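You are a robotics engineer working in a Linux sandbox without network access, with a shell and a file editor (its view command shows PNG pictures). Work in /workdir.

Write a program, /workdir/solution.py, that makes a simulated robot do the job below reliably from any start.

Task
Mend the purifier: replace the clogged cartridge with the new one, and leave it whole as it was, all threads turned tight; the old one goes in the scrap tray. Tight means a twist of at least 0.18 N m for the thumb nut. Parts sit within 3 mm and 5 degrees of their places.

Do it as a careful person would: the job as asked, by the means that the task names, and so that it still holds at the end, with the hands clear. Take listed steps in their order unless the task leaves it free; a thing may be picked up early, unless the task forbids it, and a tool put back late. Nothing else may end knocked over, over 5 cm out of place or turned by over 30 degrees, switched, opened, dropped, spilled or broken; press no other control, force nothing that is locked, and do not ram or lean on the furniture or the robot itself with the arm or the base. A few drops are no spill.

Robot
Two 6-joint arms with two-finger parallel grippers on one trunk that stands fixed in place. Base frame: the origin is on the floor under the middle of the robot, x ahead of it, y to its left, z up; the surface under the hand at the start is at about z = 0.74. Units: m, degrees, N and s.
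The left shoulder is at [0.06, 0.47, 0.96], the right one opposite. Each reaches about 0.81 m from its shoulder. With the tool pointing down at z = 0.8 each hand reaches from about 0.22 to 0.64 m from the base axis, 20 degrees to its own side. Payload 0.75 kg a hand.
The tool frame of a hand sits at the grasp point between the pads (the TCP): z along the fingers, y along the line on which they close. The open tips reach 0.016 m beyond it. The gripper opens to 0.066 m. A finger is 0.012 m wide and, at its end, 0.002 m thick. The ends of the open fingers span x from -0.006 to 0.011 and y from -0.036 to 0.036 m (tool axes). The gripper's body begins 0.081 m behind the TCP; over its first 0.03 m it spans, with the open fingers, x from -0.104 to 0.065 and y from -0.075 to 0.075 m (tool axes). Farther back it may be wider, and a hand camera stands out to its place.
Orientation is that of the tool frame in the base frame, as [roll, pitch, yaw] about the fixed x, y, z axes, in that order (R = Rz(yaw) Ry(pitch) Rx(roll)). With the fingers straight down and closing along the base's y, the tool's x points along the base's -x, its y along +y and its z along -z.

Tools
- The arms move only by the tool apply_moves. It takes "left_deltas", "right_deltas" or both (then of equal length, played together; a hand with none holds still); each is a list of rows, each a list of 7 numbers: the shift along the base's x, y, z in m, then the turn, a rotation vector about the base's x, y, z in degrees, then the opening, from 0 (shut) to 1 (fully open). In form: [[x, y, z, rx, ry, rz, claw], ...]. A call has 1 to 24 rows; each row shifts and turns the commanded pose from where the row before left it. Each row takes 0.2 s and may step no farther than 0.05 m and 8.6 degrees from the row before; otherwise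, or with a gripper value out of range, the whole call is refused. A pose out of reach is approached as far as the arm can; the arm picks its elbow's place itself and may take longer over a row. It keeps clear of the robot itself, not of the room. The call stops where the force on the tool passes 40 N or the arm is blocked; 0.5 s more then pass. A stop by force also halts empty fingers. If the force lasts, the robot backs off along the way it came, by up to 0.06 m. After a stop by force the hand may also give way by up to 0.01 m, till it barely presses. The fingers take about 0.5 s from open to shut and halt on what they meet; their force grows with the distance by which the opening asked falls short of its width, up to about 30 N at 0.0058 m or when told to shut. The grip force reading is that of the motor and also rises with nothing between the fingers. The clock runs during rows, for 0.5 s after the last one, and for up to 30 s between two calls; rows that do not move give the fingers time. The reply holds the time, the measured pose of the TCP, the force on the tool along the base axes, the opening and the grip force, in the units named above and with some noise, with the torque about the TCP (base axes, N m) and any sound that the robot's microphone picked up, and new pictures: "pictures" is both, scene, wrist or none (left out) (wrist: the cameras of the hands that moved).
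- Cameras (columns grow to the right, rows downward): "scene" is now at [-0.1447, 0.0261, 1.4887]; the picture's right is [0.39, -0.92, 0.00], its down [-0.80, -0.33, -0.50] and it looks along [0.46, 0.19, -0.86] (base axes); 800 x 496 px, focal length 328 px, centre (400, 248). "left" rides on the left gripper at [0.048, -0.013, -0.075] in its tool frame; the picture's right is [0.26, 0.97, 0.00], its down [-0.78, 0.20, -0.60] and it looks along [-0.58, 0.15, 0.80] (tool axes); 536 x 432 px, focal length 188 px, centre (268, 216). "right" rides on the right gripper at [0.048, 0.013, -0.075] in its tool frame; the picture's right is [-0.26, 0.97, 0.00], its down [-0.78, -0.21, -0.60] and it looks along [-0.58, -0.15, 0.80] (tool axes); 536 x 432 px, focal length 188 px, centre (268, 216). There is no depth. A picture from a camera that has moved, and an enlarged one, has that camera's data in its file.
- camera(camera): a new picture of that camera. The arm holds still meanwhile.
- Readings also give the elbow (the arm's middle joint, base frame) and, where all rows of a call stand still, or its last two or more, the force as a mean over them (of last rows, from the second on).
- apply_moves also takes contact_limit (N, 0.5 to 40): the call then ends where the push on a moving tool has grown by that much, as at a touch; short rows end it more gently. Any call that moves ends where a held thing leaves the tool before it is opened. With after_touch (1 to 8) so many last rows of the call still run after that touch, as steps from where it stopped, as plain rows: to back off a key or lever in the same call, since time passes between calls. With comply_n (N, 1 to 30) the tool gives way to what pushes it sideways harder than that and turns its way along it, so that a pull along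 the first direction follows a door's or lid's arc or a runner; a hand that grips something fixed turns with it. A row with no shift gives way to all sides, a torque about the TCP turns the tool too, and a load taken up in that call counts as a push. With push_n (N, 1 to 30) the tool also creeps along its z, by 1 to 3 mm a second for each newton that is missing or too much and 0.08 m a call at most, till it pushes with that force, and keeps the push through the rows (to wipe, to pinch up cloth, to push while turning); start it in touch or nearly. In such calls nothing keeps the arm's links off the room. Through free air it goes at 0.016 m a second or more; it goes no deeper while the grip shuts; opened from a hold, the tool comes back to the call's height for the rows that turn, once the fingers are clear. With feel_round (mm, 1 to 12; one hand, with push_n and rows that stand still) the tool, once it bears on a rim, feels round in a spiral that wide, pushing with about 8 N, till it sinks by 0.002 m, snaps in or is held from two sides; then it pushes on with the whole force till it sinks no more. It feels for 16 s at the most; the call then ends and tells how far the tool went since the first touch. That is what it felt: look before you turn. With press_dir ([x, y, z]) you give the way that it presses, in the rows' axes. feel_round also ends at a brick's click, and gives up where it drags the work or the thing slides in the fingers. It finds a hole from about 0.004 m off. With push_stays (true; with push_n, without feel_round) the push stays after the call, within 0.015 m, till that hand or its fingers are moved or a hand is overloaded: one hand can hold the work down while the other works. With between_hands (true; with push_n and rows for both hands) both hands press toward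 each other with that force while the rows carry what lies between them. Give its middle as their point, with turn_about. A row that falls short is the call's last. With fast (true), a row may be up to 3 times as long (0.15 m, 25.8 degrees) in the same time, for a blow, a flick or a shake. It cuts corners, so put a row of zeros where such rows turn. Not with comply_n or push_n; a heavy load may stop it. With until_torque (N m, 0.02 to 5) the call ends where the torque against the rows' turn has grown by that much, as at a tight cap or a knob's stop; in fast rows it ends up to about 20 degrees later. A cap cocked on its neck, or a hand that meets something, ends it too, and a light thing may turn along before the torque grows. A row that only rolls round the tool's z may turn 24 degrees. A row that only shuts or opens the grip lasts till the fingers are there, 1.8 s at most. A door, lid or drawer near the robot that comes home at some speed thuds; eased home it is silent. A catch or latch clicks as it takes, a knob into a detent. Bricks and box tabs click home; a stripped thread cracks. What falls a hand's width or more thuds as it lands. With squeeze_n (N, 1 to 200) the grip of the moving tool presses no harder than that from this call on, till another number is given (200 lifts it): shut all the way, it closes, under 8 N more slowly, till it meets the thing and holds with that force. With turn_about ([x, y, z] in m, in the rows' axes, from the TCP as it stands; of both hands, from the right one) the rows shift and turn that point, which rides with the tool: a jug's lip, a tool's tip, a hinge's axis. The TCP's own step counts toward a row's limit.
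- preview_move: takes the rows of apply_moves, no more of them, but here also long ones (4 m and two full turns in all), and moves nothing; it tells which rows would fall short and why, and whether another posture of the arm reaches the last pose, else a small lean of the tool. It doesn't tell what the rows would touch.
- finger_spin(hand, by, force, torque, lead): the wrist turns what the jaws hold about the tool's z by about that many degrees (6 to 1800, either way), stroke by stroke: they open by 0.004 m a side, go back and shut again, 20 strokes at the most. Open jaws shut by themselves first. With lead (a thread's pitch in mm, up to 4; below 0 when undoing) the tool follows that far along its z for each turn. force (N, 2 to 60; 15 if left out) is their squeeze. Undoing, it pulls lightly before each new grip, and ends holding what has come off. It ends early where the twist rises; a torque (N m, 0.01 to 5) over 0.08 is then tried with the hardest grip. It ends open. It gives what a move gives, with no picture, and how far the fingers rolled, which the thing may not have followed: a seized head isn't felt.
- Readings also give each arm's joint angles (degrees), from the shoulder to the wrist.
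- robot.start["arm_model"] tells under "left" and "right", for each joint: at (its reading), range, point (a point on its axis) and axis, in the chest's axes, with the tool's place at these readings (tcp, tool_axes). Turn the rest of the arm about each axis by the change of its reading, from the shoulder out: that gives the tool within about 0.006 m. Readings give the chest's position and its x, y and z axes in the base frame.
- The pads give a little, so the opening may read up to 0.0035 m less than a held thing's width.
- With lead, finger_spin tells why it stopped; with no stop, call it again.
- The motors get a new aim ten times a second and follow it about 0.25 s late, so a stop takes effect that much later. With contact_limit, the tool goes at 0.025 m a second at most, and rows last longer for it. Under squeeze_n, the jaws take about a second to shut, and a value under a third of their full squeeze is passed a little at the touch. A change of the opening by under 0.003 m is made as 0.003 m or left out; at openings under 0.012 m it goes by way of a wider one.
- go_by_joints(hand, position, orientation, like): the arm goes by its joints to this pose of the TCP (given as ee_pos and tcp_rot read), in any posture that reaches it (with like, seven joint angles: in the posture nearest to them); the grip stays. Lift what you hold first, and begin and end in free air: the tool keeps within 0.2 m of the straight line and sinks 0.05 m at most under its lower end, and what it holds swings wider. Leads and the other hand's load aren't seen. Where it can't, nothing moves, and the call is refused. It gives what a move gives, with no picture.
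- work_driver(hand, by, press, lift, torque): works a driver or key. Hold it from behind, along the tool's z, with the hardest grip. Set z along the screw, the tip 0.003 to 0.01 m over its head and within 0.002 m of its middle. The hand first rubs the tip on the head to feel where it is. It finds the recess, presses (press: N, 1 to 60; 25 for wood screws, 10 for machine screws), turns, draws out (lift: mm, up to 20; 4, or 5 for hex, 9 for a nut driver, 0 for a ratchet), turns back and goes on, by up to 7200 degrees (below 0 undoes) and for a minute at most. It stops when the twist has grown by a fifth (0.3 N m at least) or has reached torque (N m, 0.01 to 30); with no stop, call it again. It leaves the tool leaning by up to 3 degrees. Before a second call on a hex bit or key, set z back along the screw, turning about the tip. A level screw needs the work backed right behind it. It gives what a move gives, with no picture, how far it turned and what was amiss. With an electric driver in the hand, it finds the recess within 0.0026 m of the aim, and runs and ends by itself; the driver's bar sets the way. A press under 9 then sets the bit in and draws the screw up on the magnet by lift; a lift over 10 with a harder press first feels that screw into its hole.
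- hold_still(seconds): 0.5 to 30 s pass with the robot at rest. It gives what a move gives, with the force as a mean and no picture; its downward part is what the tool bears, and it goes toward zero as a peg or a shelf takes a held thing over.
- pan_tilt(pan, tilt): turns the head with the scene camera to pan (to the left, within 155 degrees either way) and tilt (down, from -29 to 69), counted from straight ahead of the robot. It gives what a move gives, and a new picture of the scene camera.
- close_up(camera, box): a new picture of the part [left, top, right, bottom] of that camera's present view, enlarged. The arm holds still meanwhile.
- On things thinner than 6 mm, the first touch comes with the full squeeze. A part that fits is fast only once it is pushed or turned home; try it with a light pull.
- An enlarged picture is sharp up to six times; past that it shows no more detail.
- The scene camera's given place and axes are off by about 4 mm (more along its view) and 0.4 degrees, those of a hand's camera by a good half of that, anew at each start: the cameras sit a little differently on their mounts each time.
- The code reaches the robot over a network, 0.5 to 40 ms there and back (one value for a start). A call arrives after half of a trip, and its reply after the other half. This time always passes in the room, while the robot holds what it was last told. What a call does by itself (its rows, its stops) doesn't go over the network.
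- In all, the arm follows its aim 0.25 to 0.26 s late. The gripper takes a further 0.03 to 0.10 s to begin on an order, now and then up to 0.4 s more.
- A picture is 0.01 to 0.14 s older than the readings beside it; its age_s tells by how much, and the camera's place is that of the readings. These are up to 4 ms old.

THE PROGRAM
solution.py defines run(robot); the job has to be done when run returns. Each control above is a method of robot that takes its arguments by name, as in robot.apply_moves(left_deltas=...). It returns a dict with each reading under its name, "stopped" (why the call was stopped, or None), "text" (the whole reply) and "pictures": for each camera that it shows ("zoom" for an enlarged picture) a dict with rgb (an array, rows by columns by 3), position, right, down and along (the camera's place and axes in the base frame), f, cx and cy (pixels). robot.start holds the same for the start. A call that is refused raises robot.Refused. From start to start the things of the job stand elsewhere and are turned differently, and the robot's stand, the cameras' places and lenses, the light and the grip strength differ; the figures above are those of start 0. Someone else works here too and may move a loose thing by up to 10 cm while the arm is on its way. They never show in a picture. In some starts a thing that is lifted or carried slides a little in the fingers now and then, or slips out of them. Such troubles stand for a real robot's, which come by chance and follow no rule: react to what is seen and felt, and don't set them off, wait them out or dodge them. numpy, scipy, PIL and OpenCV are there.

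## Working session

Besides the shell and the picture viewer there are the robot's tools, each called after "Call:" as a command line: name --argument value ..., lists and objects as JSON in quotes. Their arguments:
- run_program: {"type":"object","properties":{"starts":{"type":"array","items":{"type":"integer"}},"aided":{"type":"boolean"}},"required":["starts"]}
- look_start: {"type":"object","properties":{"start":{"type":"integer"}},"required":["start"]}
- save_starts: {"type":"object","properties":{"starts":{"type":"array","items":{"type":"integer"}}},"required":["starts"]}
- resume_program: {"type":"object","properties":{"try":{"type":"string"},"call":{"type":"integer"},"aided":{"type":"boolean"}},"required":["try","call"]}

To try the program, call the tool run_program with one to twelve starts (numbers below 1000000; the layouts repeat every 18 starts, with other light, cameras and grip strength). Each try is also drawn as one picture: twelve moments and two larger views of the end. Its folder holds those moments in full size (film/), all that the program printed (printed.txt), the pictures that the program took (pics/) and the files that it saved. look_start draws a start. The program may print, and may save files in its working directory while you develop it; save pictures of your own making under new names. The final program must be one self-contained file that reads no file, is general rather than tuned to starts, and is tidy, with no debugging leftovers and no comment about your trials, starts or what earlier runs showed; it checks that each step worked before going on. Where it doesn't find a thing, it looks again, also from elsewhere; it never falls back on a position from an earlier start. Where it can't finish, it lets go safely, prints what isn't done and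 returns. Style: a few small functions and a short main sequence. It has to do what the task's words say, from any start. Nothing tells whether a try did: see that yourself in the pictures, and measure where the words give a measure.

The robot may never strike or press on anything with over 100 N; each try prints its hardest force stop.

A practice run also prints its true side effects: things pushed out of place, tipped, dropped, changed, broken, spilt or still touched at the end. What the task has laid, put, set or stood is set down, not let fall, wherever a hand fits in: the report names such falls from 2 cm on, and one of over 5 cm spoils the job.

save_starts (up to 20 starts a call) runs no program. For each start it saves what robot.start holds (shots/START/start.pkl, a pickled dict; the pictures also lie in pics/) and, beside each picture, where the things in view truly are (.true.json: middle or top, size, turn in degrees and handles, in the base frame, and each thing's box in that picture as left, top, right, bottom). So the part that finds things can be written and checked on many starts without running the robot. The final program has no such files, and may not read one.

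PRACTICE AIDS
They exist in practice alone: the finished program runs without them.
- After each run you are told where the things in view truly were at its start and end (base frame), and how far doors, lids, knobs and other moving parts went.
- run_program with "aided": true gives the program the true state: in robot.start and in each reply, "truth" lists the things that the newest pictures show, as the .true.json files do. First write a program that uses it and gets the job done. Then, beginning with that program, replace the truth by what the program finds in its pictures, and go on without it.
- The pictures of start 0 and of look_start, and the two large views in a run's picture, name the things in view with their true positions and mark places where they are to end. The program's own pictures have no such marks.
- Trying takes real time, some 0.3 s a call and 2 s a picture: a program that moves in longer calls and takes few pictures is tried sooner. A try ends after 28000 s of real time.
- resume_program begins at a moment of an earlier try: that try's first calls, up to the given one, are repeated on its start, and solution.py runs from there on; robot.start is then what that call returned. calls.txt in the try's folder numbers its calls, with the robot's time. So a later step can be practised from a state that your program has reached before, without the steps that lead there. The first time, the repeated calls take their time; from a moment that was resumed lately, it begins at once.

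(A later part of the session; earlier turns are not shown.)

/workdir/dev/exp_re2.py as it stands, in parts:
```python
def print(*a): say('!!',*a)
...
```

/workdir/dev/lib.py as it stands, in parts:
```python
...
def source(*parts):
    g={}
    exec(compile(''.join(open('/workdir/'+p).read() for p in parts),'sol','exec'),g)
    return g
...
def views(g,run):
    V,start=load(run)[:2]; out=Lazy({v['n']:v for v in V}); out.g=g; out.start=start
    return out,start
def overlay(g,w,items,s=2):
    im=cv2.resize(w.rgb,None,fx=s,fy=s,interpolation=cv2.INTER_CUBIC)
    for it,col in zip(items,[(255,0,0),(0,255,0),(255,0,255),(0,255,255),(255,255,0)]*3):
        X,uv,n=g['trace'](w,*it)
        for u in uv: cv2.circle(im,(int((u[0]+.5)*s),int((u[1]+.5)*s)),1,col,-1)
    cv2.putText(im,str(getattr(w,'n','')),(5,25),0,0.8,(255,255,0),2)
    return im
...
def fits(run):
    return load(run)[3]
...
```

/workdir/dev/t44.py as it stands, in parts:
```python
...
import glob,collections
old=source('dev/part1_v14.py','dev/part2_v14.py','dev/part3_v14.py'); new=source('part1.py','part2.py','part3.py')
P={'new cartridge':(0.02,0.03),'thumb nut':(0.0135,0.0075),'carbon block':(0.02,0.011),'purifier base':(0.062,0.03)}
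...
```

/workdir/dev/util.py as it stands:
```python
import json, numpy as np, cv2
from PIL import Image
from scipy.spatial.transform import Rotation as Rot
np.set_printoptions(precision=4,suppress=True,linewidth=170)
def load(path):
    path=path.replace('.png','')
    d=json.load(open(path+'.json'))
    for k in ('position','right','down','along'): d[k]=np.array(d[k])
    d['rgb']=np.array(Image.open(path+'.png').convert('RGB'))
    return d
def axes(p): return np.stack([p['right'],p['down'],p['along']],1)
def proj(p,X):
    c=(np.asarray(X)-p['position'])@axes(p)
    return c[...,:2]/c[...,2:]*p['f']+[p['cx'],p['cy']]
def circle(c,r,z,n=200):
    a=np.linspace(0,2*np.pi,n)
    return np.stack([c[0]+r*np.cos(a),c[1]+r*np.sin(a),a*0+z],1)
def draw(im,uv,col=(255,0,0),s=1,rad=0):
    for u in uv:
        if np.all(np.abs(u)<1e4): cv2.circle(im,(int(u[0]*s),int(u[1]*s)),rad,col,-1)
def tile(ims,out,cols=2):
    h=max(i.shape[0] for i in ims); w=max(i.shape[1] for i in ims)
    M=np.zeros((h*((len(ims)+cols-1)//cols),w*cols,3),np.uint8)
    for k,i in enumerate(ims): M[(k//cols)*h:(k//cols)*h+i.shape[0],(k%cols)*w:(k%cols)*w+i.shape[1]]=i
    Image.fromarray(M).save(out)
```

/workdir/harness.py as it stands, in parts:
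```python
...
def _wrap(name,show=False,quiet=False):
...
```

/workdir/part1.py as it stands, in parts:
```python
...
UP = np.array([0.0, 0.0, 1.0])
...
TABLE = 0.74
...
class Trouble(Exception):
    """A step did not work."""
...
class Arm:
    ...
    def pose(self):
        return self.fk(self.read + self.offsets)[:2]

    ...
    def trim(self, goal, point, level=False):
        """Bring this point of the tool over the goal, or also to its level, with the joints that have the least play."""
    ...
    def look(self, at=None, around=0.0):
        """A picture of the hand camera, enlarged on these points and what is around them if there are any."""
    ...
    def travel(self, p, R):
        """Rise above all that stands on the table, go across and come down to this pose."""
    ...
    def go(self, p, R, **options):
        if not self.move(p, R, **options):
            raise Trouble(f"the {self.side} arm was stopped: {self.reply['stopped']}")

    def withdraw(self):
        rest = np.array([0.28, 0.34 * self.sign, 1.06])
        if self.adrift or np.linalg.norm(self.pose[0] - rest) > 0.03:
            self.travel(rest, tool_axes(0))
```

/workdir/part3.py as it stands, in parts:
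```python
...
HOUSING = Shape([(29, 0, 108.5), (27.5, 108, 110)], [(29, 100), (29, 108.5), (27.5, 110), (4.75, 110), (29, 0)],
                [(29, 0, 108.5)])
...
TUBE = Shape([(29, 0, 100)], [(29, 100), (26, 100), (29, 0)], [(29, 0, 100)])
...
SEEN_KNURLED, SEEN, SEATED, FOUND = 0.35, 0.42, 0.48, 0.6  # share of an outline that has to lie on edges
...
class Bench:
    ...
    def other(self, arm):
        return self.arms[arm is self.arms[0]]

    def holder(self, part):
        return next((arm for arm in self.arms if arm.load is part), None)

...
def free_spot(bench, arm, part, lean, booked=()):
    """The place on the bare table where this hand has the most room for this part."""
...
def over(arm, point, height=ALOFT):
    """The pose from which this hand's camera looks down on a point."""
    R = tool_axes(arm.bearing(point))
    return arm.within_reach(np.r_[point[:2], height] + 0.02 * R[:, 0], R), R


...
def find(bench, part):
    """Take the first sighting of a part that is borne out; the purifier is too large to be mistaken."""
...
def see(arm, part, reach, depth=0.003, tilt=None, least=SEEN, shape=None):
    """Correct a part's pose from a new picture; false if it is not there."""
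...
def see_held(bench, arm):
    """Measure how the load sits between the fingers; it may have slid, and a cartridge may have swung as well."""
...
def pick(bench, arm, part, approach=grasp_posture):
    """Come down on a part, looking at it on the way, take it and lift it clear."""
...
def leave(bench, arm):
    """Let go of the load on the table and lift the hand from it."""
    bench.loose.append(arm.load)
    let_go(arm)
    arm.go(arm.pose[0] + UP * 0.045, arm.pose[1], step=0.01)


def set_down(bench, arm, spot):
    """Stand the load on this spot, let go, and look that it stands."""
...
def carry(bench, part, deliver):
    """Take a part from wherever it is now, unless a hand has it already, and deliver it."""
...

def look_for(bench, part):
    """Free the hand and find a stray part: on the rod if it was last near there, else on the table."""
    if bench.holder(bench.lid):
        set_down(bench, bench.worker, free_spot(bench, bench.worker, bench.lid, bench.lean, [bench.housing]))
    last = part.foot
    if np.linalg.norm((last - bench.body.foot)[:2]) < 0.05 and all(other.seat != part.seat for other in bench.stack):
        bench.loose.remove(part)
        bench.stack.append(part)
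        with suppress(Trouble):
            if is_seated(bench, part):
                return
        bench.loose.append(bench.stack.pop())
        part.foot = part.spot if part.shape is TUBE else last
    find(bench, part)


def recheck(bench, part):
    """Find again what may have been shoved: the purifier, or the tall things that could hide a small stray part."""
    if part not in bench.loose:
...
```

```bash
cd /workdir && df -h . | tail -1; du -sh runs; python - <<'E'
p3=open('part3.py').read()
a='''def look_for(bench, part):
    """Free the hand and find a stray part: on the rod if it was last near there, else on the table."""
    if bench.holder(bench.lid):
        set_down(bench, bench.worker, free_spot(bench, bench.worker, bench.lid, bench.lean, [bench.housing]))
    last = part.foot
'''
b='''def find_housing(bench):
    """Find the housing with its lid on; failing that, they go separately: the lid lies askew on it, or has fallen off."""
    housing, lid, arm = bench.housing, bench.lid, bench.worker
    with suppress(Trouble):
        return find(bench, housing)
    lid.foot, lid.axes = housing.foot + UP * 0.097, np.eye(3)
    bench.other(arm).withdraw()
    arm.travel(*over(arm, lid.foot))
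    if see(arm, lid, 0.04, 0.006, 0.15, FOUND):
        housing.foot = np.r_[lid.foot[:2], TABLE]
        pick(bench, arm, lid)
    else:
        lid.foot = housing.foot
        find(bench, lid)
        bench.loose += [lid] * (lid not in bench.loose)
    housing.shape = TUBE
    look_for(bench, housing)


def look_for(bench, part):
    """Free the hand and find a stray part: on the rod if it was last near there, else on the table."""
    if bench.holder(bench.lid):
        set_down(bench, bench.worker, free_spot(bench, bench.worker, bench.lid, bench.lean, [bench.housing]))
    last = part.foot
'''
assert a in p3; p3=p3.replace(a,b)
a='''        part.foot = part.spot if part.shape is TUBE else last
    find(bench, part)
'''
b='''        part.foot = part.spot if part.shape is TUBE else last
    if part.shape is HOUSING:
        find_housing(bench)
    else:
        find(bench, part)
'''
assert a in p3; p3=p3.replace(a,b)
open('part3.py','w').write(p3)
E
cat > dev/exp_askew.py <<'E'


_wrap('find_housing',lambda r,b:(b.housing.shape is TUBE,mm(b.housing.foot),tru(('housing lid','clear housing'))))
_wrap('confirm',lambda r,a,p:(r,p.name,a.side,mm(p.foot),p.lying,p.upturned,[round(f['out'][0],2) for f in FITS[-2:]]))
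_steps=steps
def steps(bench):
    S=_steps(bench)
    if os.environ.get('PLAIN') or round(abs(bench.robot.start['left_ee_pos'][1])*1e4) in PLAIN: return S
    def spoil():
        arm,housing,lid=bench.worker,bench.housing,bench.lid
        rng=np.random.default_rng(int(abs(bench.robot.start['left_ee_pos'][0])*1e4))
        see(arm,housing,0.008); lid.foot,lid.axes=housing.foot+UP*0.094,np.eye(3)
        pick(bench,arm,lid); see_held(bench,arm); R=arm.pose[1]; a=rng.uniform(0,6.3); d=rng.uniform(0.004,0.007)
        spot=housing.foot+UP*0.094+d*np.array([np.cos(a),np.sin(a),0])
        arm.go(spot+UP*0.014-R@lid.in_hand[0],R,step=0.007); arm.trim(spot,lid.in_hand[0])
        arm.go(spot+UP*0.008-R@lid.in_hand[0],R,step=0.003,touch=True)
        leave(bench,arm); bench.loose.remove(lid); arm.look(); say('SPOILT',d,tru(('housing lid','clear housing')))
    state=[]
    def back(bench,part):
        if not state:
            state.append(1); spoil(); raise Trouble('test: lid put askew')
        carry(bench,part,thread)
    S=[s for s in S if not any(w in s[0] for w in ('cartridge','ring','block','start the','turn the'))]
    return [(s[0],s[1],partial(back,bench,bench.housing)) if s[0]=='put the housing on' else s for s in S]
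E
python - <<'E'
import json,glob,re
for n in (513,622):
    print(n,open(f'/workdir/runs/037_start{n}/pics/000_left.json').read())
E
```

```text
/dev/vda        252G   33G   49G  41% /
32G	runs
513 {"position": [0.239, 0.0226, 1.1344], "right": [-0.2503, 0.968, 0.016], "down": [0.7813, 0.1922, 0.5939], "along": [0.5718, 0.1611, -0.8044], "f": 187.8, "cx": 268.0, "cy": 216.0, "age_s": 0.118}
622 {"position": [0.2999, 0.2819, 1.1664], "right": [-0.2522, 0.9676, 0.0081], "down": [0.7827, 0.1991, 0.5897], "along": [0.569, 0.155, -0.8076], "f": 187.8, "cx": 268.0, "cy": 216.0, "age_s": 0.039}
```

```bash
cd /workdir && python - <<'E'
s=open('dev/exp_askew.py').read()
s=s.replace("    if os.environ.get('PLAIN') or round(abs(bench.robot.start['left_ee_pos'][1])*1e4) in PLAIN: return S\n","    if min(np.abs(np.array(bench.robot.start['pictures']['left']['position'])-p).max() for p in ([0.239,0.0226,1.1344],[0.2999,0.2819,1.1664]))<2e-4: return S\n")
open('dev/exp_askew.py','w').write(s)
E
ls resume.txt 2>/dev/null; cat part1.py part2.py part3.py > solution.py; python dev/undefined.py; cat part1.py part2.py part3.py harness.py dev/exp_askew.py > solution.py; python -c "import solution"; rm -f out.txt
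```

```text
unused set() lines 1590 long []
```

Call:
run_program --starts '[513,622,40,43,46,49]' --aided true

```text
start 513: the program ran to its end; ended at 1170 s after 905 calls; force stops 0; side effects: none; picture: runs/038_start513/film.png
truly, at the start (base frame, m): purifier base middle [0.426, -0.132, 0.811], turned -139.0 degrees; centring ring middle [0.432, -0.127, 0.766], turned -139.0 degrees; centring ring middle [0.432, -0.127, 0.834], turned -139.0 degrees; carbon block middle [0.432, -0.127, 0.849], turned -139.0 degrees; clear housing middle [0.432, -0.127, 0.812], turned -139.0 degrees; housing lid middle [0.432, -0.127, 0.864], turned -139.0 degrees; new cartridge middle [0.428, 0.143, 0.78], turned -37.0 degrees; thumb nut middle [0.432, -0.127, 0.879], turned -139.0 degrees; clogged cartridge middle [0.432, -0.127, 0.8], turned -139.0 degrees; filter scrap top [0.443, -0.374, 0.744], turned -98.0 degrees; scrap tray middle [0.443, -0.374, 0.755], turned -98.0 degrees; leaflet middle [0.659, -0.265, 0.873], turned -94.0 degrees; parts board middle [0.477, 0.137, 0.752], turned -110.0 degrees
truly, at the end (base frame, m): purifier base middle [0.426, -0.132, 0.811], turned -139.0 degrees; centring ring middle [0.431, -0.127, 0.766], turned -139.0 degrees; centring ring middle [0.432, -0.127, 0.834], turned -139.0 degrees; carbon block middle [0.432, -0.126, 0.849], turned -172.0 degrees; clear housing middle [0.432, -0.126, 0.812], turned -138.0 degrees; housing lid middle [0.432, -0.126, 0.864], turned -139.0 degrees; new cartridge middle [0.432, -0.127, 0.8], turned -174.0 degrees; thumb nut middle [0.432, -0.127, 0.879], turned -96.0 degrees; clogged cartridge middle [0.442, -0.377, 0.774], turned 133.0 degrees; filter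 scrap top [0.443, -0.374, 0.744], turned -98.0 degrees; scrap tray middle [0.443, -0.374, 0.755], turned -98.0 degrees; parts board middle [0.477, 0.137, 0.752], turned -110.0 degrees
Mishap: the carbon block slipped out of the fingers
Mishap: the thumb nut slipped out of the fingers

start 622: the program ran to its end; ended at 889 s after 667 calls; force stops 0; side effects: none; picture: runs/038_start622/film.png
truly, at the start (base frame, m): purifier base middle [0.474, 0.122, 0.811], turned -113.0 degrees; carbon block middle [0.477, 0.129, 0.849], turned -113.0 degrees; clear housing middle [0.477, 0.129, 0.812], turned -113.0 degrees; housing lid middle [0.477, 0.129, 0.864], turned -113.0 degrees; new cartridge middle [0.386, 0.312, 0.78], turned -8.0 degrees; thumb nut middle [0.477, 0.129, 0.879], turned -113.0 degrees; clogged cartridge middle [0.477, 0.129, 0.8], turned -113.0 degrees; filter scrap top [0.328, -0.251, 0.744], turned -75.0 degrees; leaflet middle [0.56, -0.196, 0.873], turned -93.0 degrees; scrap tray middle [0.328, -0.251, 0.755], turned -75.0 degrees; parts board middle [0.364, 0.284, 0.752], turned -89.0 degrees
truly, at the end (base frame, m): purifier base middle [0.474, 0.122, 0.811], turned -113.0 degrees; centring ring middle [0.477, 0.128, 0.766], turned -113.0 degrees; carbon block middle [0.476, 0.128, 0.849], turned -105.0 degrees; clear housing middle [0.476, 0.129, 0.812], turned -114.0 degrees; housing lid middle [0.476, 0.129, 0.864], turned -114.0 degrees; new cartridge middle [0.477, 0.128, 0.8], turned -38.0 degrees; thumb nut middle [0.477, 0.129, 0.879], turned -117.0 degrees; clogged cartridge middle [0.33, -0.257, 0.774], turned -176.0 degrees; filter scrap top [0.328, -0.25, 0.744], turned -75.0 degrees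; parts board middle [0.364, 0.284, 0.752], turned -89.0 degrees; scrap tray middle [0.328, -0.25, 0.755], turned -75.0 degrees; leaflet middle [0.56, -0.196, 0.873], turned -93.0 degrees

start 40: the program ran to its end; ended at 520 s after 477 calls; force stops 0; side effects: none; picture: runs/038_start40/film.png
truly, at the start (base frame, m): purifier base middle [0.479, 0.078, 0.811], turned -138.0 degrees; centring ring middle [0.485, 0.083, 0.834], turned -138.0 degrees; carbon block middle [0.485, 0.083, 0.849], turned -138.0 degrees; clear housing middle [0.485, 0.083, 0.812], turned -138.0 degrees; housing lid middle [0.485, 0.083, 0.864], turned -138.0 degrees; new cartridge middle [0.512, 0.219, 0.759], turned 82.0 degrees; thumb nut middle [0.485, 0.083, 0.879], turned -138.0 degrees; clogged cartridge middle [0.485, 0.083, 0.8], turned -138.0 degrees; filter scrap top [0.375, -0.314, 0.744], turned -70.0 degrees; parts board middle [0.408, 0.25, 0.752], turned -90.0 degrees; scrap tray middle [0.375, -0.314, 0.755], turned -70.0 degrees; leaflet middle [0.625, -0.253, 0.873], turned -82.0 degrees
truly, at the end (base frame, m): purifier base middle [0.479, 0.085, 0.811], turned -130.0 degrees; centring ring middle [0.484, 0.091, 0.766], turned -130.0 degrees; centring ring middle [0.484, 0.091, 0.834], turned -130.0 degrees; carbon block middle [0.484, 0.09, 0.849], turned -130.0 degrees; clear housing middle [0.484, 0.091, 0.812], turned -129.0 degrees; housing lid middle [0.485, 0.091, 0.864], turned -126.0 degrees; new cartridge middle [0.512, 0.219, 0.759], turned 82.0 degrees; thumb nut middle [0.257, 0.274, 0.747], turned 109.0 degrees; clogged cartridge middle [0.484, 0.091, 0.8], turned -130.0 degrees; filter scrap top [0.375, -0.314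, 0.744], turned -70.0 degrees; scrap tray middle [0.375, -0.314, 0.755], turned -70.0 degrees; parts board middle [0.408, 0.25, 0.752], turned -90.0 degrees; leaflet middle [0.625, -0.253, 0.873], turned -82.0 degrees
Mishap: test: lid put askew

start 43: the program ran to its end; ended at 918 s after 1309 calls; force stops 0; side effects: none; picture: runs/038_start43/film.png
truly, at the start (base frame, m): purifier base middle [0.398, 0.077, 0.811], turned -118.0 degrees; centring ring middle [0.401, 0.084, 0.766], turned -118.0 degrees; centring ring middle [0.401, 0.084, 0.834], turned -118.0 degrees; carbon block middle [0.401, 0.084, 0.849], turned -118.0 degrees; clear housing middle [0.401, 0.084, 0.812], turned -118.0 degrees; housing lid middle [0.401, 0.084, 0.864], turned -118.0 degrees; new cartridge middle [0.453, 0.271, 0.78], turned 61.0 degrees; thumb nut middle [0.401, 0.084, 0.879], turned -118.0 degrees; clogged cartridge middle [0.401, 0.084, 0.8], turned -118.0 degrees; filter scrap top [0.459, -0.314, 0.744], turned -91.0 degrees; parts board middle [0.485, 0.251, 0.752], turned -79.0 degrees; scrap tray middle [0.459, -0.314, 0.755], turned -91.0 degrees; leaflet middle [0.646, -0.208, 0.873], turned -92.0 degrees
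truly, at the end (base frame, m): purifier base middle [0.398, 0.077, 0.811], turned -118.0 degrees; centring ring middle [0.401, 0.083, 0.766], turned -118.0 degrees; centring ring middle [0.401, 0.083, 0.834], turned -118.0 degrees; carbon block middle [0.401, 0.083, 0.849], turned -118.0 degrees; clear housing middle [0.298, 0.194, 0.79], turned -119.0 degrees; housing lid middle [0.294, 0.194, 0.846], turned -119.0 degrees; new cartridge middle [0.453, 0.271, 0.78], turned 61.0 degrees; thumb nut middle [0.407, 0.333, 0.747], turned 141.0 degrees; clogged cartridge middle [0.401, 0.083, 0.8], turned -118.0 degrees; filter scrap top [0.459, -0.314, 0.744], turned -91.0 degrees; scrap tray middle [0.459, -0.314, 0.755], turned -91.0 degrees; parts board middle [0.485, 0.251, 0.752], turned -79.0 degrees
Mishap: test: lid put askew
Mishap: the lid is nowhere to be seen
Mishap: the lid is nowhere to be seen
Mishap: the lid is nowhere to be seen
Mishap: the lid is nowhere to be seen
Mishap: the lid is nowhere to be seen
Mishap: the lid is nowhere to be seen
Not done: put the housing on; put the lid on

start 46: the program ran to its end; ended at 954 s after 1302 calls; force stops 0; side effects: none; picture: runs/038_start46/film.png
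truly, at the start (base frame, m): purifier base middle [0.474, 0.122, 0.811], turned -113.0 degrees; centring ring middle [0.477, 0.129, 0.766], turned -113.0 degrees; centring ring middle [0.477, 0.129, 0.834], turned -113.0 degrees; carbon block middle [0.477, 0.129, 0.849], turned -113.0 degrees; clear housing middle [0.477, 0.129, 0.812], turned -113.0 degrees; housing lid middle [0.477, 0.129, 0.864], turned -113.0 degrees; new cartridge middle [0.386, 0.312, 0.78], turned -8.0 degrees; thumb nut middle [0.477, 0.129, 0.879], turned -113.0 degrees; clogged cartridge middle [0.477, 0.129, 0.8], turned -113.0 degrees; filter scrap top [0.328, -0.251, 0.744], turned -75.0 degrees; parts board middle [0.364, 0.284, 0.752], turned -89.0 degrees; leaflet middle [0.56, -0.196, 0.873], turned -93.0 degrees; scrap tray middle [0.328, -0.251, 0.755], turned -75.0 degrees
truly, at the end (base frame, m): purifier base middle [0.474, 0.122, 0.811], turned -113.0 degrees; centring ring middle [0.477, 0.128, 0.766], turned -113.0 degrees; centring ring middle [0.477, 0.128, 0.834], turned -113.0 degrees; carbon block middle [0.477, 0.128, 0.849], turned -113.0 degrees; clear housing middle [0.32, 0.128, 0.79], turned -127.0 degrees; housing lid middle [0.316, 0.128, 0.846], turned -126.0 degrees; new cartridge middle [0.386, 0.312, 0.78], turned -8.0 degrees; thumb nut middle [0.315, 0.381, 0.747], turned 146.0 degrees; clogged cartridge middle [0.477, 0.128, 0.8], turned -113.0 degrees; filter scrap top [0.328, -0.251, 0.744], turned -75.0 degrees; scrap tray middle [0.328, -0.251, 0.755], turned -75.0 degrees; parts board middle [0.364, 0.284, 0.752], turned -89.0 degrees; leaflet middle [0.56, -0.196, 0.873], turned -93.0 degrees
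Mishap: test: lid put askew
Mishap: the lid is nowhere to be seen
Mishap: the lid is nowhere to be seen
Mishap: the lid is nowhere to be seen
Mishap: the lid is nowhere to be seen
Mishap: the lid is nowhere to be seen
Mishap: the lid is nowhere to be seen
Not done: put the housing on; put the lid on

start 49: the program ran to its end; ended at 521 s after 477 calls; force stops 0; side effects: none; picture: runs/038_start49/film.png
truly, at the start (base frame, m): purifier base middle [0.316, 0.005, 0.811], turned -58.0 degrees; centring ring middle [0.312, 0.011, 0.834], turned -58.0 degrees; carbon block middle [0.312, 0.011, 0.849], turned -58.0 degrees; clear housing middle [0.312, 0.011, 0.812], turned -58.0 degrees; housing lid middle [0.312, 0.011, 0.864], turned -58.0 degrees; new cartridge middle [0.393, 0.24, 0.78], turned 104.0 degrees; thumb nut middle [0.312, 0.011, 0.879], turned -58.0 degrees; clogged cartridge middle [0.312, 0.011, 0.8], turned -58.0 degrees; filter scrap top [0.408, -0.315, 0.744], turned -84.0 degrees; parts board middle [0.421, 0.227, 0.752], turned -97.0 degrees; leaflet middle [0.587, -0.181, 0.873], turned -91.0 degrees; scrap tray middle [0.408, -0.315, 0.755], turned -84.0 degrees
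truly, at the end (base frame, m): purifier base middle [0.316, 0.005, 0.811], turned -58.0 degrees; centring ring middle [0.312, 0.011, 0.766], turned -58.0 degrees; centring ring middle [0.312, 0.011, 0.834], turned -58.0 degrees; carbon block middle [0.312, 0.011, 0.849], turned -58.0 degrees; clear housing middle [0.313, 0.011, 0.812], turned -57.0 degrees; housing lid middle [0.313, 0.011, 0.864], turned -42.0 degrees; new cartridge middle [0.393, 0.24, 0.78], turned 104.0 degrees; thumb nut middle [0.286, 0.235, 0.747], turned -150.0 degrees; clogged cartridge middle [0.312, 0.011, 0.8], turned -58.0 degrees; filter scrap top [0.408, -0.315, 0.744], turned -84.0 degrees; scrap tray middle [0.408, -0.315, 0.755], turned -84.0 degrees; parts board middle [0.421, 0.227, 0.752], turned -97.0 degrees; leaflet middle [0.587, -0.181, 0.873], turned -91.0 degrees
Mishap: test: lid put askew
```

```bash
cd /workdir; for n in 40 49 43 46; do echo "=== $n"; awk '/SPOILT/{f=1} f' runs/038_start$n/out.txt | grep -v "^   #" | cut -c1-220 | awk 'NR<=3 || /fit@/ && $0 ~ /q=0\.[4-9]/ || !/fit@/' | head -48; done
```

```text
=== 40
SPOILT 0.005450990305164446 [('clear housing', [0.321, 0.134, 0.79], -139.0, 0), ('housing lid', [0.322, 0.137, 0.846], -141.0, 12)]
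!! Mishap: test: lid put askew
> back_off  left
> back_off  right
> look_for  housing
> find_housing 
> find  housing
      fit@254 q=0.49 moved=[-1.7, 0.9, -5.9] at=[323.3, 130.9, 0.1] axis=[1.2, 0.6, 1000.0]
      fit@261 q=0.62 moved=[-1.7, -3.2, -3.1] at=[323.3, 131.8, 2.9] axis=[-1.3, 0.3, 1000.0]
> confirm left housing
      fit@267 q=0.44 moved=[-0.1, -0.5, -0.4] at=[323.2, 131.4, 2.5] axis=[-0.2, 0.9, 1000.0]
< confirm (False, 'housing', 'left', [323.3, 131.8, 742.9], np.False_, False, [np.float64(0.62), np.float64(0.44)])
      fit@292 q=0.44 moved=[-2.3, -1.7, -9.8] at=[322.7, 128.3, -3.8] axis=[4.3, 1.4, 1000.0]
      fit@301 q=0.52 moved=[-2.3, -4.8, 4.2] at=[322.7, 130.2, 10.2] axis=[0.4, 0.1, 1000.0]
      fit@308 q=0.47 moved=[-4.3, -8.6, 2.6] at=[320.7, 126.4, 8.6] axis=[1.6, 1.7, 1000.0]
      fit@336 q=0.60 moved=[-0.1, 16.5, -2.8] at=[319.9, 126.5, 3.2] axis=[-0.8, 3.7, 1000.0]
      fit@344 q=0.79 moved=[2.7, 5.6, 0.5] at=[323.9, 133.6, 97.7] axis=[-68.4, -155.2, 985.5]
> pick  left lid
      fit@348 q=0.72 moved=[0.1, -0.4, -0.3] at=[323.9, 133.2, 97.5] axis=[-68.6, -156.7, 985.3]
      fit@350 q=0.60 moved=[0.2, -0.2, 0.1] at=[324.1, 133.0, 97.6] axis=[-69.4, -160.1, 984.7]
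> take  left lid
< take ([7.2, 2.0, 22.3], [-285.5, -154.7, -945.8])
> look_for  housing
> free_spot  left lid  
< free_spot (array([ 0.36, -0.04,  0.74]), np.float64(12.000000000000002))
> set_down  left 
< see_held ('lid', [7.0, 2.1, 21.5], [-298.5, -186.6, -936.0], 'q', [np.float64(0.8), np.float64(0.81)])
< see_held ('lid', [7.1, 2.1, 21.4], [-300.7, -185.9, -935.4], 'q', [np.float64(0.78), np.float64(0.79)])
> lower left   
< lower (2.9, [360.0, -40.0, 0.0], [7.1, 2.1, 21.4])
      fit@375 q=0.76 moved=[-0.7, -1.3, -2.2] at=[358.8, -41.6, 0.7] axis=[0.0, 0.0, 1000.0]
> find  housing
      fit@380 q=0.73 moved=[-1.4, -4.3, -7.2] at=[322.5, 129.3, -1.2] axis=[-1.8, -0.7, 1000.0]
> confirm left housing
      fit@384 q=0.74 moved=[-0.4, -0.1, -1.2] at=[322.1, 129.2, -1.2] axis=[-2.0, -1.3, 1000.0]
< confirm (True, 'housing', 'left', [322.1, 129.2, 738.8], np.False_, False, [np.float64(0.73), np.float64(0.74)])
< find (array([0.3221, 0.1292, 0.7388]), array([-0.002 , -0.0013,  1.    ]), False, [])
< find_housing (True, [322.1, 129.2, 738.8], [('clear housing', [0.321, 0.134, 0.79], -139.0, 0), ('housing lid', [0.36, -0.036, 0.748], -148.0, 0)])
> pick  left housing
      fit@388 q=0.66 moved=[0.1, -0.5, 0.9] at=[322.2, 128.7, -0.3] axis=[-1.8, -0.6, 1000.0]
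      fit@390 q=0.56 moved=[-0.1, -0.7, -0.1] at=[322.1, 128.1, -0.4] axis=[-0.6, 0.9, 1000.0]
> take  left housing
< take ([20.5, 0.1, 92.1], [-198.0, -0.9, -980.2])
> thread  housing
> over_rod   
< see_held ('housing', [19.8, 0.1, 91.9], [-196.4, -0.3, -980.5], 'q', [np.float64(0.57), np.float64(0.57)])
      fit@403 q=0.84 moved=[0.7, 0.8, -0.3] at=[484.6, 85.3, 0.3] axis=[-0.2, -0.6, 1000.0]
      fit@405 q=0.83 moved=[0.1, -0.1, 0.1] at=[484.7, 85.1, 0.3] axis=[-0.1, -0.5, 1000.0]
=== 49
SPOILT 0.005744274404484369 [('clear housing', [0.42, 0.105, 0.79], -102.0, 0), ('housing lid', [0.423, 0.107, 0.846], -100.0, 13)]
!! Mishap: test: lid put askew
> back_off  left
> back_off  right
> look_for  housing
> find_housing 
> find  housing
      fit@254 q=0.51 moved=[0.0, -0.5, -4.8] at=[425.0, 99.5, 1.2] axis=[-0.5, -0.2, 1000.0]
      fit@260 q=0.44 moved=[-7.2, -0.2, 1.1] at=[422.8, 99.8, 7.1] axis=[-0.7, 1.6, 1000.0]
      fit@274 q=0.42 moved=[-4.7, -0.9, 0.4] at=[420.3, 99.1, 6.4] axis=[1.0, -1.6, 1000.0]
      fit@281 q=0.49 moved=[0.4, 3.6, -0.3] at=[420.4, 98.6, 5.7] axis=[0.0, -2.0, 1000.0]
      fit@297 q=0.48 moved=[-2.8, -2.5, -1.3] at=[427.2, 102.5, 4.7] axis=[0.5, -0.9, 1000.0]
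      fit@311 q=0.42 moved=[-6.7, -11.5, -1.0] at=[423.3, 98.5, 5.0] axis=[1.0, 1.1, 1000.0]
      fit@340 q=0.86 moved=[4.5, 3.2, 0.4] at=[426.1, 101.3, 98.6] axis=[-159.1, -109.1, 981.2]
> pick  left lid
      fit@344 q=0.79 moved=[-0.2, -0.0, 0.0] at=[425.9, 101.3, 98.7] axis=[-159.5, -109.2, 981.1]
      fit@346 q=0.68 moved=[-0.0, 0.4, 0.8] at=[425.9, 101.7, 99.5] axis=[-160.2, -110.3, 980.9]
> take  left lid
< take ([2.0, 2.5, 22.5], [41.1, -190.0, -980.9])
> look_for  housing
> free_spot  left lid  
< free_spot (array([0.26, 0.31, 0.74]), np.float64(0.0))
> set_down  left 
< see_held ('lid', [1.9, 2.5, 22.2], [33.3, -230.1, -972.6], 'q', [np.float64(0.8), np.float64(0.79)])
< see_held ('lid', [1.9, 2.6, 22.2], [32.5, -235.1, -971.4], 'q', [np.float64(0.8), np.float64(0.79)])
> lower left   
< lower (2.5, [260.0, 310.0, 0.0], [1.9, 2.6, 22.2])
      fit@376 q=0.73 moved=[-0.3, -1.6, -1.5] at=[260.7, 308.3, 0.9] axis=[-0.2, 0.1, 1000.0]
> find  housing
      fit@381 q=0.74 moved=[-4.3, -3.5, -6.3] at=[421.8, 97.8, -0.3] axis=[-0.2, 0.4, 1000.0]
> confirm left housing
      fit@385 q=0.75 moved=[0.1, 0.2, -0.6] at=[422.0, 98.0, -0.6] axis=[-0.3, -0.0, 1000.0]
< confirm (True, 'housing', 'left', [422.0, 98.0, 739.4], np.False_, False, [np.float64(0.74), np.float64(0.75)])
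< find (array([0.422 , 0.098 , 0.7394]), array([-0.0003, -0.    ,  1.    ]), False, [])
< find_housing (True, [422.0, 98.0, 739.4], [('clear housing', [0.42, 0.105, 0.79], -102.0, 0), ('housing lid', [0.257, 0.313, 0.748], -80.0, 0)])
> pick  left housing
      fit@389 q=0.72 moved=[-0.3, 0.4, 0.8] at=[421.7, 98.4, 0.1] axis=[-0.1, -0.3, 1000.0]
      fit@391 q=0.61 moved=[-0.1, 0.0, 0.8] at=[421.6, 98.4, 0.9] axis=[0.3, 0.0, 1000.0]
> take  left housing
< take ([3.1, 0.0, 92.8], [-1.9, -0.1, -1000.0])
> thread  housing
> over_rod   
< see_held ('housing', [2.7, -0.0, 92.8], [0.6, -1.2, -1000.0], 'q', [np.float64(0.63), np.float64(0.63)])
      fit@401 q=0.92 moved=[0.8, 0.9, -0.2] at=[311.9, 7.1, 0.8] axis=[-0.6, -0.4, 1000.0]
      fit@403 q=0.92 moved=[0.7, -0.1, -0.1] at=[312.5, 6.9, 0.8] axis=[-0.7, -0.4, 1000.0]
      fit@405 q=0.92 moved=[-0.2, -0.1, 0.3] at=[312.2, 6.8, 1.0] axis=[-0.5, -0.4, 1000.0]
< over_rod ([0.6, 0.1, 54.3], [('purifier base', [0.316, 0.005, 0.811], -58.0, 0), ('new cartridge', [0.393, 0.24, 0.78], 104.0, 0), ('thumb nut', [0.286, 0.235, 0.747], -150.0, 0)])
> lower left   
=== 43
SPOILT 0.005465287757238877 [('clear housing', [0.298, 0.194, 0.79], -119.0, 0), ('housing lid', [0.294, 0.194, 0.846], -119.0, 13)]
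!! Mishap: test: lid put askew
> back_off  left
> back_off  right
> look_for  housing
> find_housing 
> find  housing
      fit@246 q=0.46 moved=[-2.3, 1.3, -2.8] at=[297.7, 191.3, 3.2] axis=[-0.0, 0.5, 1000.0]
      fit@260 q=0.61 moved=[-2.2, -3.8, -3.5] at=[297.8, 191.2, 2.5] axis=[-0.1, -0.1, 1000.0]
      fit@280 q=0.46 moved=[-2.9, 0.3, -5.1] at=[297.1, 190.3, 0.9] axis=[-0.5, 1.0, 1000.0]
      fit@289 q=0.42 moved=[-0.5, 0.5, -0.5] at=[299.5, 190.5, 5.5] axis=[-1.6, 2.1, 1000.0]
      fit@296 q=0.40 moved=[5.1, 2.0, -7.5] at=[300.1, 197.0, -1.5] axis=[0.2, 0.5, 1000.0]
      fit@332 q=0.53 moved=[-2.9, -0.1, -1.2] at=[297.9, 190.4, 95.9] axis=[-21.4, 76.1, 996.9]
> find  lid
      fit@335 q=0.50 moved=[3.7, -1.1, -18.4] at=[498.7, 273.9, -12.4] axis=[0.5, -0.0, 1000.0]
      fit@336 q=0.82 moved=[1.0, -1.3, -6.7] at=[466.0, 18.7, -0.7] axis=[0.4, 0.0, 1000.0]
      fit@359 q=0.65 moved=[7.7, 8.1, 2.0] at=[507.7, -136.9, 8.0] axis=[0.3, 0.1, 1000.0]
      fit@364 q=0.59 moved=[-10.7, 15.3, 1.0] at=[414.3, 10.3, 7.0] axis=[-0.0, 0.0, 1000.0]
      fit@380 q=0.40 moved=[1.4, 6.4, -11.6] at=[501.4, 326.4, -5.6] axis=[0.1, 0.2, 1000.0]
      fit@381 q=0.86 moved=[-2.8, -5.8, -5.3] at=[482.2, 124.2, 0.7] axis=[0.2, 0.2, 1000.0]
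      fit@382 q=0.40 moved=[-8.9, 19.8, 5.6] at=[201.1, 264.8, 11.6] axis=[0.2, -0.4, 1000.0]
      fit@395 q=0.41 moved=[0.3, 4.2, 0.2] at=[445.3, 209.2, 6.2] axis=[0.1, -0.0, 1000.0]
!! Mishap: the lid is nowhere to be seen
> back_off  left
> back_off  right
> look_for  housing
> find_housing 
> find  housing
      fit@424 q=0.46 moved=[-2.1, 1.1, -2.6] at=[297.9, 191.1, 3.4] axis=[0.1, 0.6, 1000.0]
      fit@438 q=0.59 moved=[-2.1, -3.8, -3.2] at=[297.9, 191.2, 2.8] axis=[-0.1, -0.0, 1000.0]
      fit@458 q=0.46 moved=[-2.8, -0.2, -5.1] at=[297.2, 189.8, 0.9] axis=[-0.5, 0.9, 1000.0]
      fit@474 q=0.42 moved=[4.3, -2.6, -2.3] at=[299.3, 192.4, 3.7] axis=[0.6, 0.7, 1000.0]
      fit@510 q=0.54 moved=[-3.3, -0.0, -1.1] at=[297.5, 190.5, 96.0] axis=[-9.0, 81.0, 996.7]
> find  lid
      fit@513 q=0.48 moved=[3.8, -0.7, -18.1] at=[498.8, 274.3, -12.1] axis=[0.5, 0.0, 1000.0]
      fit@514 q=0.76 moved=[1.6, -0.6, -6.5] at=[466.6, 19.4, -0.5] axis=[0.3, 0.1, 1000.0]
      fit@529 q=0.57 moved=[22.9, 23.3, -2.8] at=[597.9, -121.7, 3.2] axis=[0.2, -0.2, 1000.0]
      fit@536 q=0.40 moved=[-9.8, -4.0, -5.0] at=[205.2, 266.0, 1.0] axis=[0.1, 0.3, 1000.0]
      fit@542 q=0.58 moved=[-6.1, 10.2, -0.4] at=[413.9, 10.2, 5.6] axis=[0.1, 0.0, 1000.0]
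      fit@558 q=0.41 moved=[8.8, 10.3, -12.2] at=[503.8, 325.3, -6.2] axis=[0.1, 0.3, 1000.0]
      fit@559 q=0.91 moved=[2.1, -1.2, -4.7] at=[482.1, 123.8, 1.3] axis=[0.2, 0.1, 1000.0]
      fit@572 q=0.44 moved=[1.1, -16.5, -1.8] at=[581.1, -31.5, 4.2] axis=[0.3, -0.0, 1000.0]
      fit@573 q=0.91 moved=[0.7, 0.8, -16.8] at=[450.7, 205.8, -10.8] axis=[-0.0, -0.2, 1000.0]
!! Mishap: the lid is nowhere to be seen
> back_off  left
> back_off  right
> look_for  housing
> find_housing 
=== 46
SPOILT 0.005825013442035316 [('clear housing', [0.32, 0.128, 0.79], -127.0, 0), ('housing lid', [0.316, 0.128, 0.846], -126.0, 12)]
!! Mishap: test: lid put askew
> back_off  left
> back_off  right
> look_for  housing
> find_housing 
> find  housing
      fit@242 q=0.44 moved=[2.9, 3.9, -1.8] at=[317.9, 128.9, 4.2] axis=[0.1, 0.4, 1000.0]
      fit@249 q=0.40 moved=[-2.0, -0.3, -2.2] at=[318.0, 129.7, 3.8] axis=[0.0, 0.8, 1000.0]
      fit@256 q=0.40 moved=[8.4, 1.3, 0.2] at=[318.4, 131.3, 6.2] axis=[-2.7, -1.3, 1000.0]
      fit@328 q=0.51 moved=[-3.9, 0.1, -0.6] at=[317.4, 128.1, 97.5] axis=[25.7, 60.7, 997.8]
> find  lid
      fit@334 q=0.70 moved=[-7.1, 1.1, -0.9] at=[557.9, 111.1, 5.1] axis=[-0.0, -0.3, 1000.0]
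      fit@339 q=0.90 moved=[14.5, 3.4, -20.3] at=[574.5, 148.4, -14.3] axis=[0.1, -0.1, 1000.0]
      fit@346 q=0.74 moved=[2.8, -4.7, -14.3] at=[557.8, 95.3, -8.3] axis=[0.0, -0.1, 1000.0]
      fit@366 q=0.93 moved=[4.9, -0.6, -16.4] at=[579.9, 94.4, -10.4] axis=[-0.1, -0.7, 1000.0]
      fit@376 q=0.92 moved=[9.2, 4.8, -15.4] at=[589.2, 204.8, -9.4] axis=[0.2, 0.1, 1000.0]
!! Mishap: the lid is nowhere to be seen
> back_off  left
> back_off  right
> look_for  housing
> find_housing 
> find  housing
      fit@419 q=0.44 moved=[3.0, 4.0, -1.4] at=[318.0, 129.0, 4.6] axis=[-0.1, -0.0, 1000.0]
      fit@426 q=0.40 moved=[2.6, -0.6, -2.5] at=[317.6, 129.4, 3.5] axis=[-0.1, 0.7, 1000.0]
      fit@433 q=0.41 moved=[3.4, 6.2, 0.1] at=[318.4, 131.2, 6.1] axis=[-2.9, -1.4, 1000.0]
      fit@506 q=0.50 moved=[-3.6, 0.2, -1.0] at=[317.7, 128.1, 97.0] axis=[16.0, 69.5, 997.5]
> find  lid
      fit@509 q=0.81 moved=[-6.4, -3.6, 0.4] at=[558.6, 111.4, 6.4] axis=[0.0, -0.0, 1000.0]
      fit@516 q=0.89 moved=[9.5, 3.6, -19.1] at=[574.5, 148.6, -13.1] axis=[0.1, -0.0, 1000.0]
      fit@518 q=0.43 moved=[21.8, -15.0, 1.2] at=[501.8, -310.0, 7.2] axis=[0.1, -0.2, 1000.0]
      fit@524 q=0.63 moved=[-7.6, 0.9, -13.8] at=[557.4, 95.9, -7.8] axis=[0.0, 0.2, 1000.0]
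      fit@537 q=0.86 moved=[12.6, -21.4, -19.4] at=[537.6, 13.6, -13.4] axis=[0.0, 0.2, 1000.0]
      fit@544 q=0.93 moved=[7.0, -0.4, -18.2] at=[582.0, 94.6, -12.2] axis=[0.0, -0.7, 1000.0]
      fit@554 q=0.93 moved=[9.0, 5.3, -15.6] at=[589.0, 205.3, -9.6] axis=[0.2, 0.1, 1000.0]
      fit@555 q=0.40 moved=[5.7, 12.0, -13.0] at=[420.7, 387.0, -7.0] axis=[0.2, 0.4, 1000.0]
      fit@567 q=0.90 moved=[0.2, -4.1, -5.2] at=[550.2, 265.9, 0.8] axis=[-0.2, 0.4, 1000.0]
!! Mishap: the lid is nowhere to be seen
> back_off  left
> back_off  right
> look_for  housing
> find_housing 
> find  housing
      fit@597 q=0.44 moved=[2.9, 3.8, -1.6] at=[317.9, 128.8, 4.4] axis=[-0.1, -0.3, 1000.0]
      fit@611 q=0.42 moved=[3.6, 6.5, 0.4] at=[318.6, 131.5, 6.4] axis=[-3.0, -1.5, 1000.0]
      fit@683 q=0.48 moved=[-3.0, -0.2, -1.1] at=[318.3, 127.8, 97.0] axis=[-24.3, 86.9, 995.9]
> find  lid
      fit@694 q=0.90 moved=[8.9, 3.3, -18.8] at=[573.9, 148.3, -12.8] axis=[0.1, -0.1, 1000.0]
```

```bash
cd /workdir/dev && cat > t45.py <<'E'
from lib import *
import time
g=source('part1.py','part2.py','part3.py'); UP=g['UP']; ims=[]
for run,ns in (('038_start40',[344,348,350]),('038_start49',[340,344,346]),('038_start43',[332,510]),('038_start46',[328,506,683])):
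    W,start=views(g,run); F=fits(run)
    for n in ns:
        w=W[n]; f=[f for f in F if f['n']==n][0]; p=np.r_[f['p'][:2],0.74+0.098]; t=time.time()
        out=[g['fit'](w,g['LID'],p,g['turn'](0.22*np.array([np.cos(a),np.sin(a),0])),0.04,0.004,0.05) for a in np.radians(range(0,360,45))]
        b=g['best'](out)
        print(run,n,round(f['out'][0],2),[round(o[0],2) for o in out],b[1],b[2][:,2],round(time.time()-t,1))
        if n==ns[0]: ims.append(overlay(g,w,[(g['LID'],b[1],b[2])],1.5))
tile(ims,'o.png',2)
E
python t45.py
```

```text
038_start40 344 0.79 [np.float64(0.78), np.float64(0.7), np.float64(0.5), np.float64(0.47), np.float64(0.55), np.float64(0.55), np.float64(0.61), np.float64(0.8)] [0.3243 0.1337 0.8374] [-0.0931 -0.1628  0.9823] 0.7
038_start40 348 0.72 [np.float64(0.76), np.float64(0.72), np.float64(0.37), np.float64(0.37), np.float64(0.38), np.float64(0.41), np.float64(0.44), np.float64(0.77)] [0.3241 0.1336 0.8378] [-0.0869 -0.1839  0.9791] 0.7
038_start40 350 0.6 [np.float64(0.76), np.float64(0.76), np.float64(0.26), np.float64(0.21), np.float64(0.27), np.float64(0.26), np.float64(0.31), np.float64(0.76)] [0.3241 0.1335 0.8381] [-0.0838 -0.1929  0.9776] 0.7
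038_start49 340 0.86 [np.float64(0.83), np.float64(0.58), np.float64(0.53), np.float64(0.49), np.float64(0.61), np.float64(0.7), np.float64(0.8), np.float64(0.89)] [0.4262 0.1016 0.8389] [-0.1644 -0.1245  0.9785] 0.7
038_start49 344 0.79 [np.float64(0.76), np.float64(0.52), np.float64(0.5), np.float64(0.46), np.float64(0.5), np.float64(0.61), np.float64(0.78), np.float64(0.8)] [0.4261 0.1013 0.8387] [-0.1754 -0.1135  0.9779] 0.7
038_start49 346 0.68 [np.float64(0.7), np.float64(0.35), np.float64(0.28), np.float64(0.26), np.float64(0.33), np.float64(0.33), np.float64(0.47), np.float64(0.72)] [0.4261 0.1021 0.8396] [-0.1775 -0.1361  0.9747] 0.7
038_start43 332 0.53 [np.float64(0.47), np.float64(0.69), np.float64(0.74), np.float64(0.53), np.float64(0.52), np.float64(0.43), np.float64(0.49), np.float64(0.48)] [0.2958 0.1911 0.8376] [0.1952 0.021  0.9805] 0.6
038_start43 510 0.54 [np.float64(0.48), np.float64(0.71), np.float64(0.75), np.float64(0.6), np.float64(0.53), np.float64(0.42), np.float64(0.48), np.float64(0.48)] [0.2954 0.1913 0.8377] [0.1954 0.021  0.9805] 0.7
038_start46 328 0.51 [np.float64(0.47), np.float64(0.68), np.float64(0.72), np.float64(0.52), np.float64(0.51), np.float64(0.42), np.float64(0.48), np.float64(0.45)] [0.3155 0.129  0.8394] [ 0.1974 -0.0044  0.9803] 0.7
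038_start46 506 0.5 [np.float64(0.47), np.float64(0.67), np.float64(0.72), np.float64(0.51), np.float64(0.5), np.float64(0.42), np.float64(0.47), np.float64(0.45)] [0.3158 0.1291 0.8388] [0.1964 0.0008 0.9805] 0.7
038_start46 683 0.48 [np.float64(0.46), np.float64(0.69), np.float64(0.71), np.float64(0.49), np.float64(0.49), np.float64(0.42), np.float64(0.45), np.float64(0.43)] [0.3159 0.1291 0.8394] [ 0.198  -0.0052  0.9802] 0.7
```

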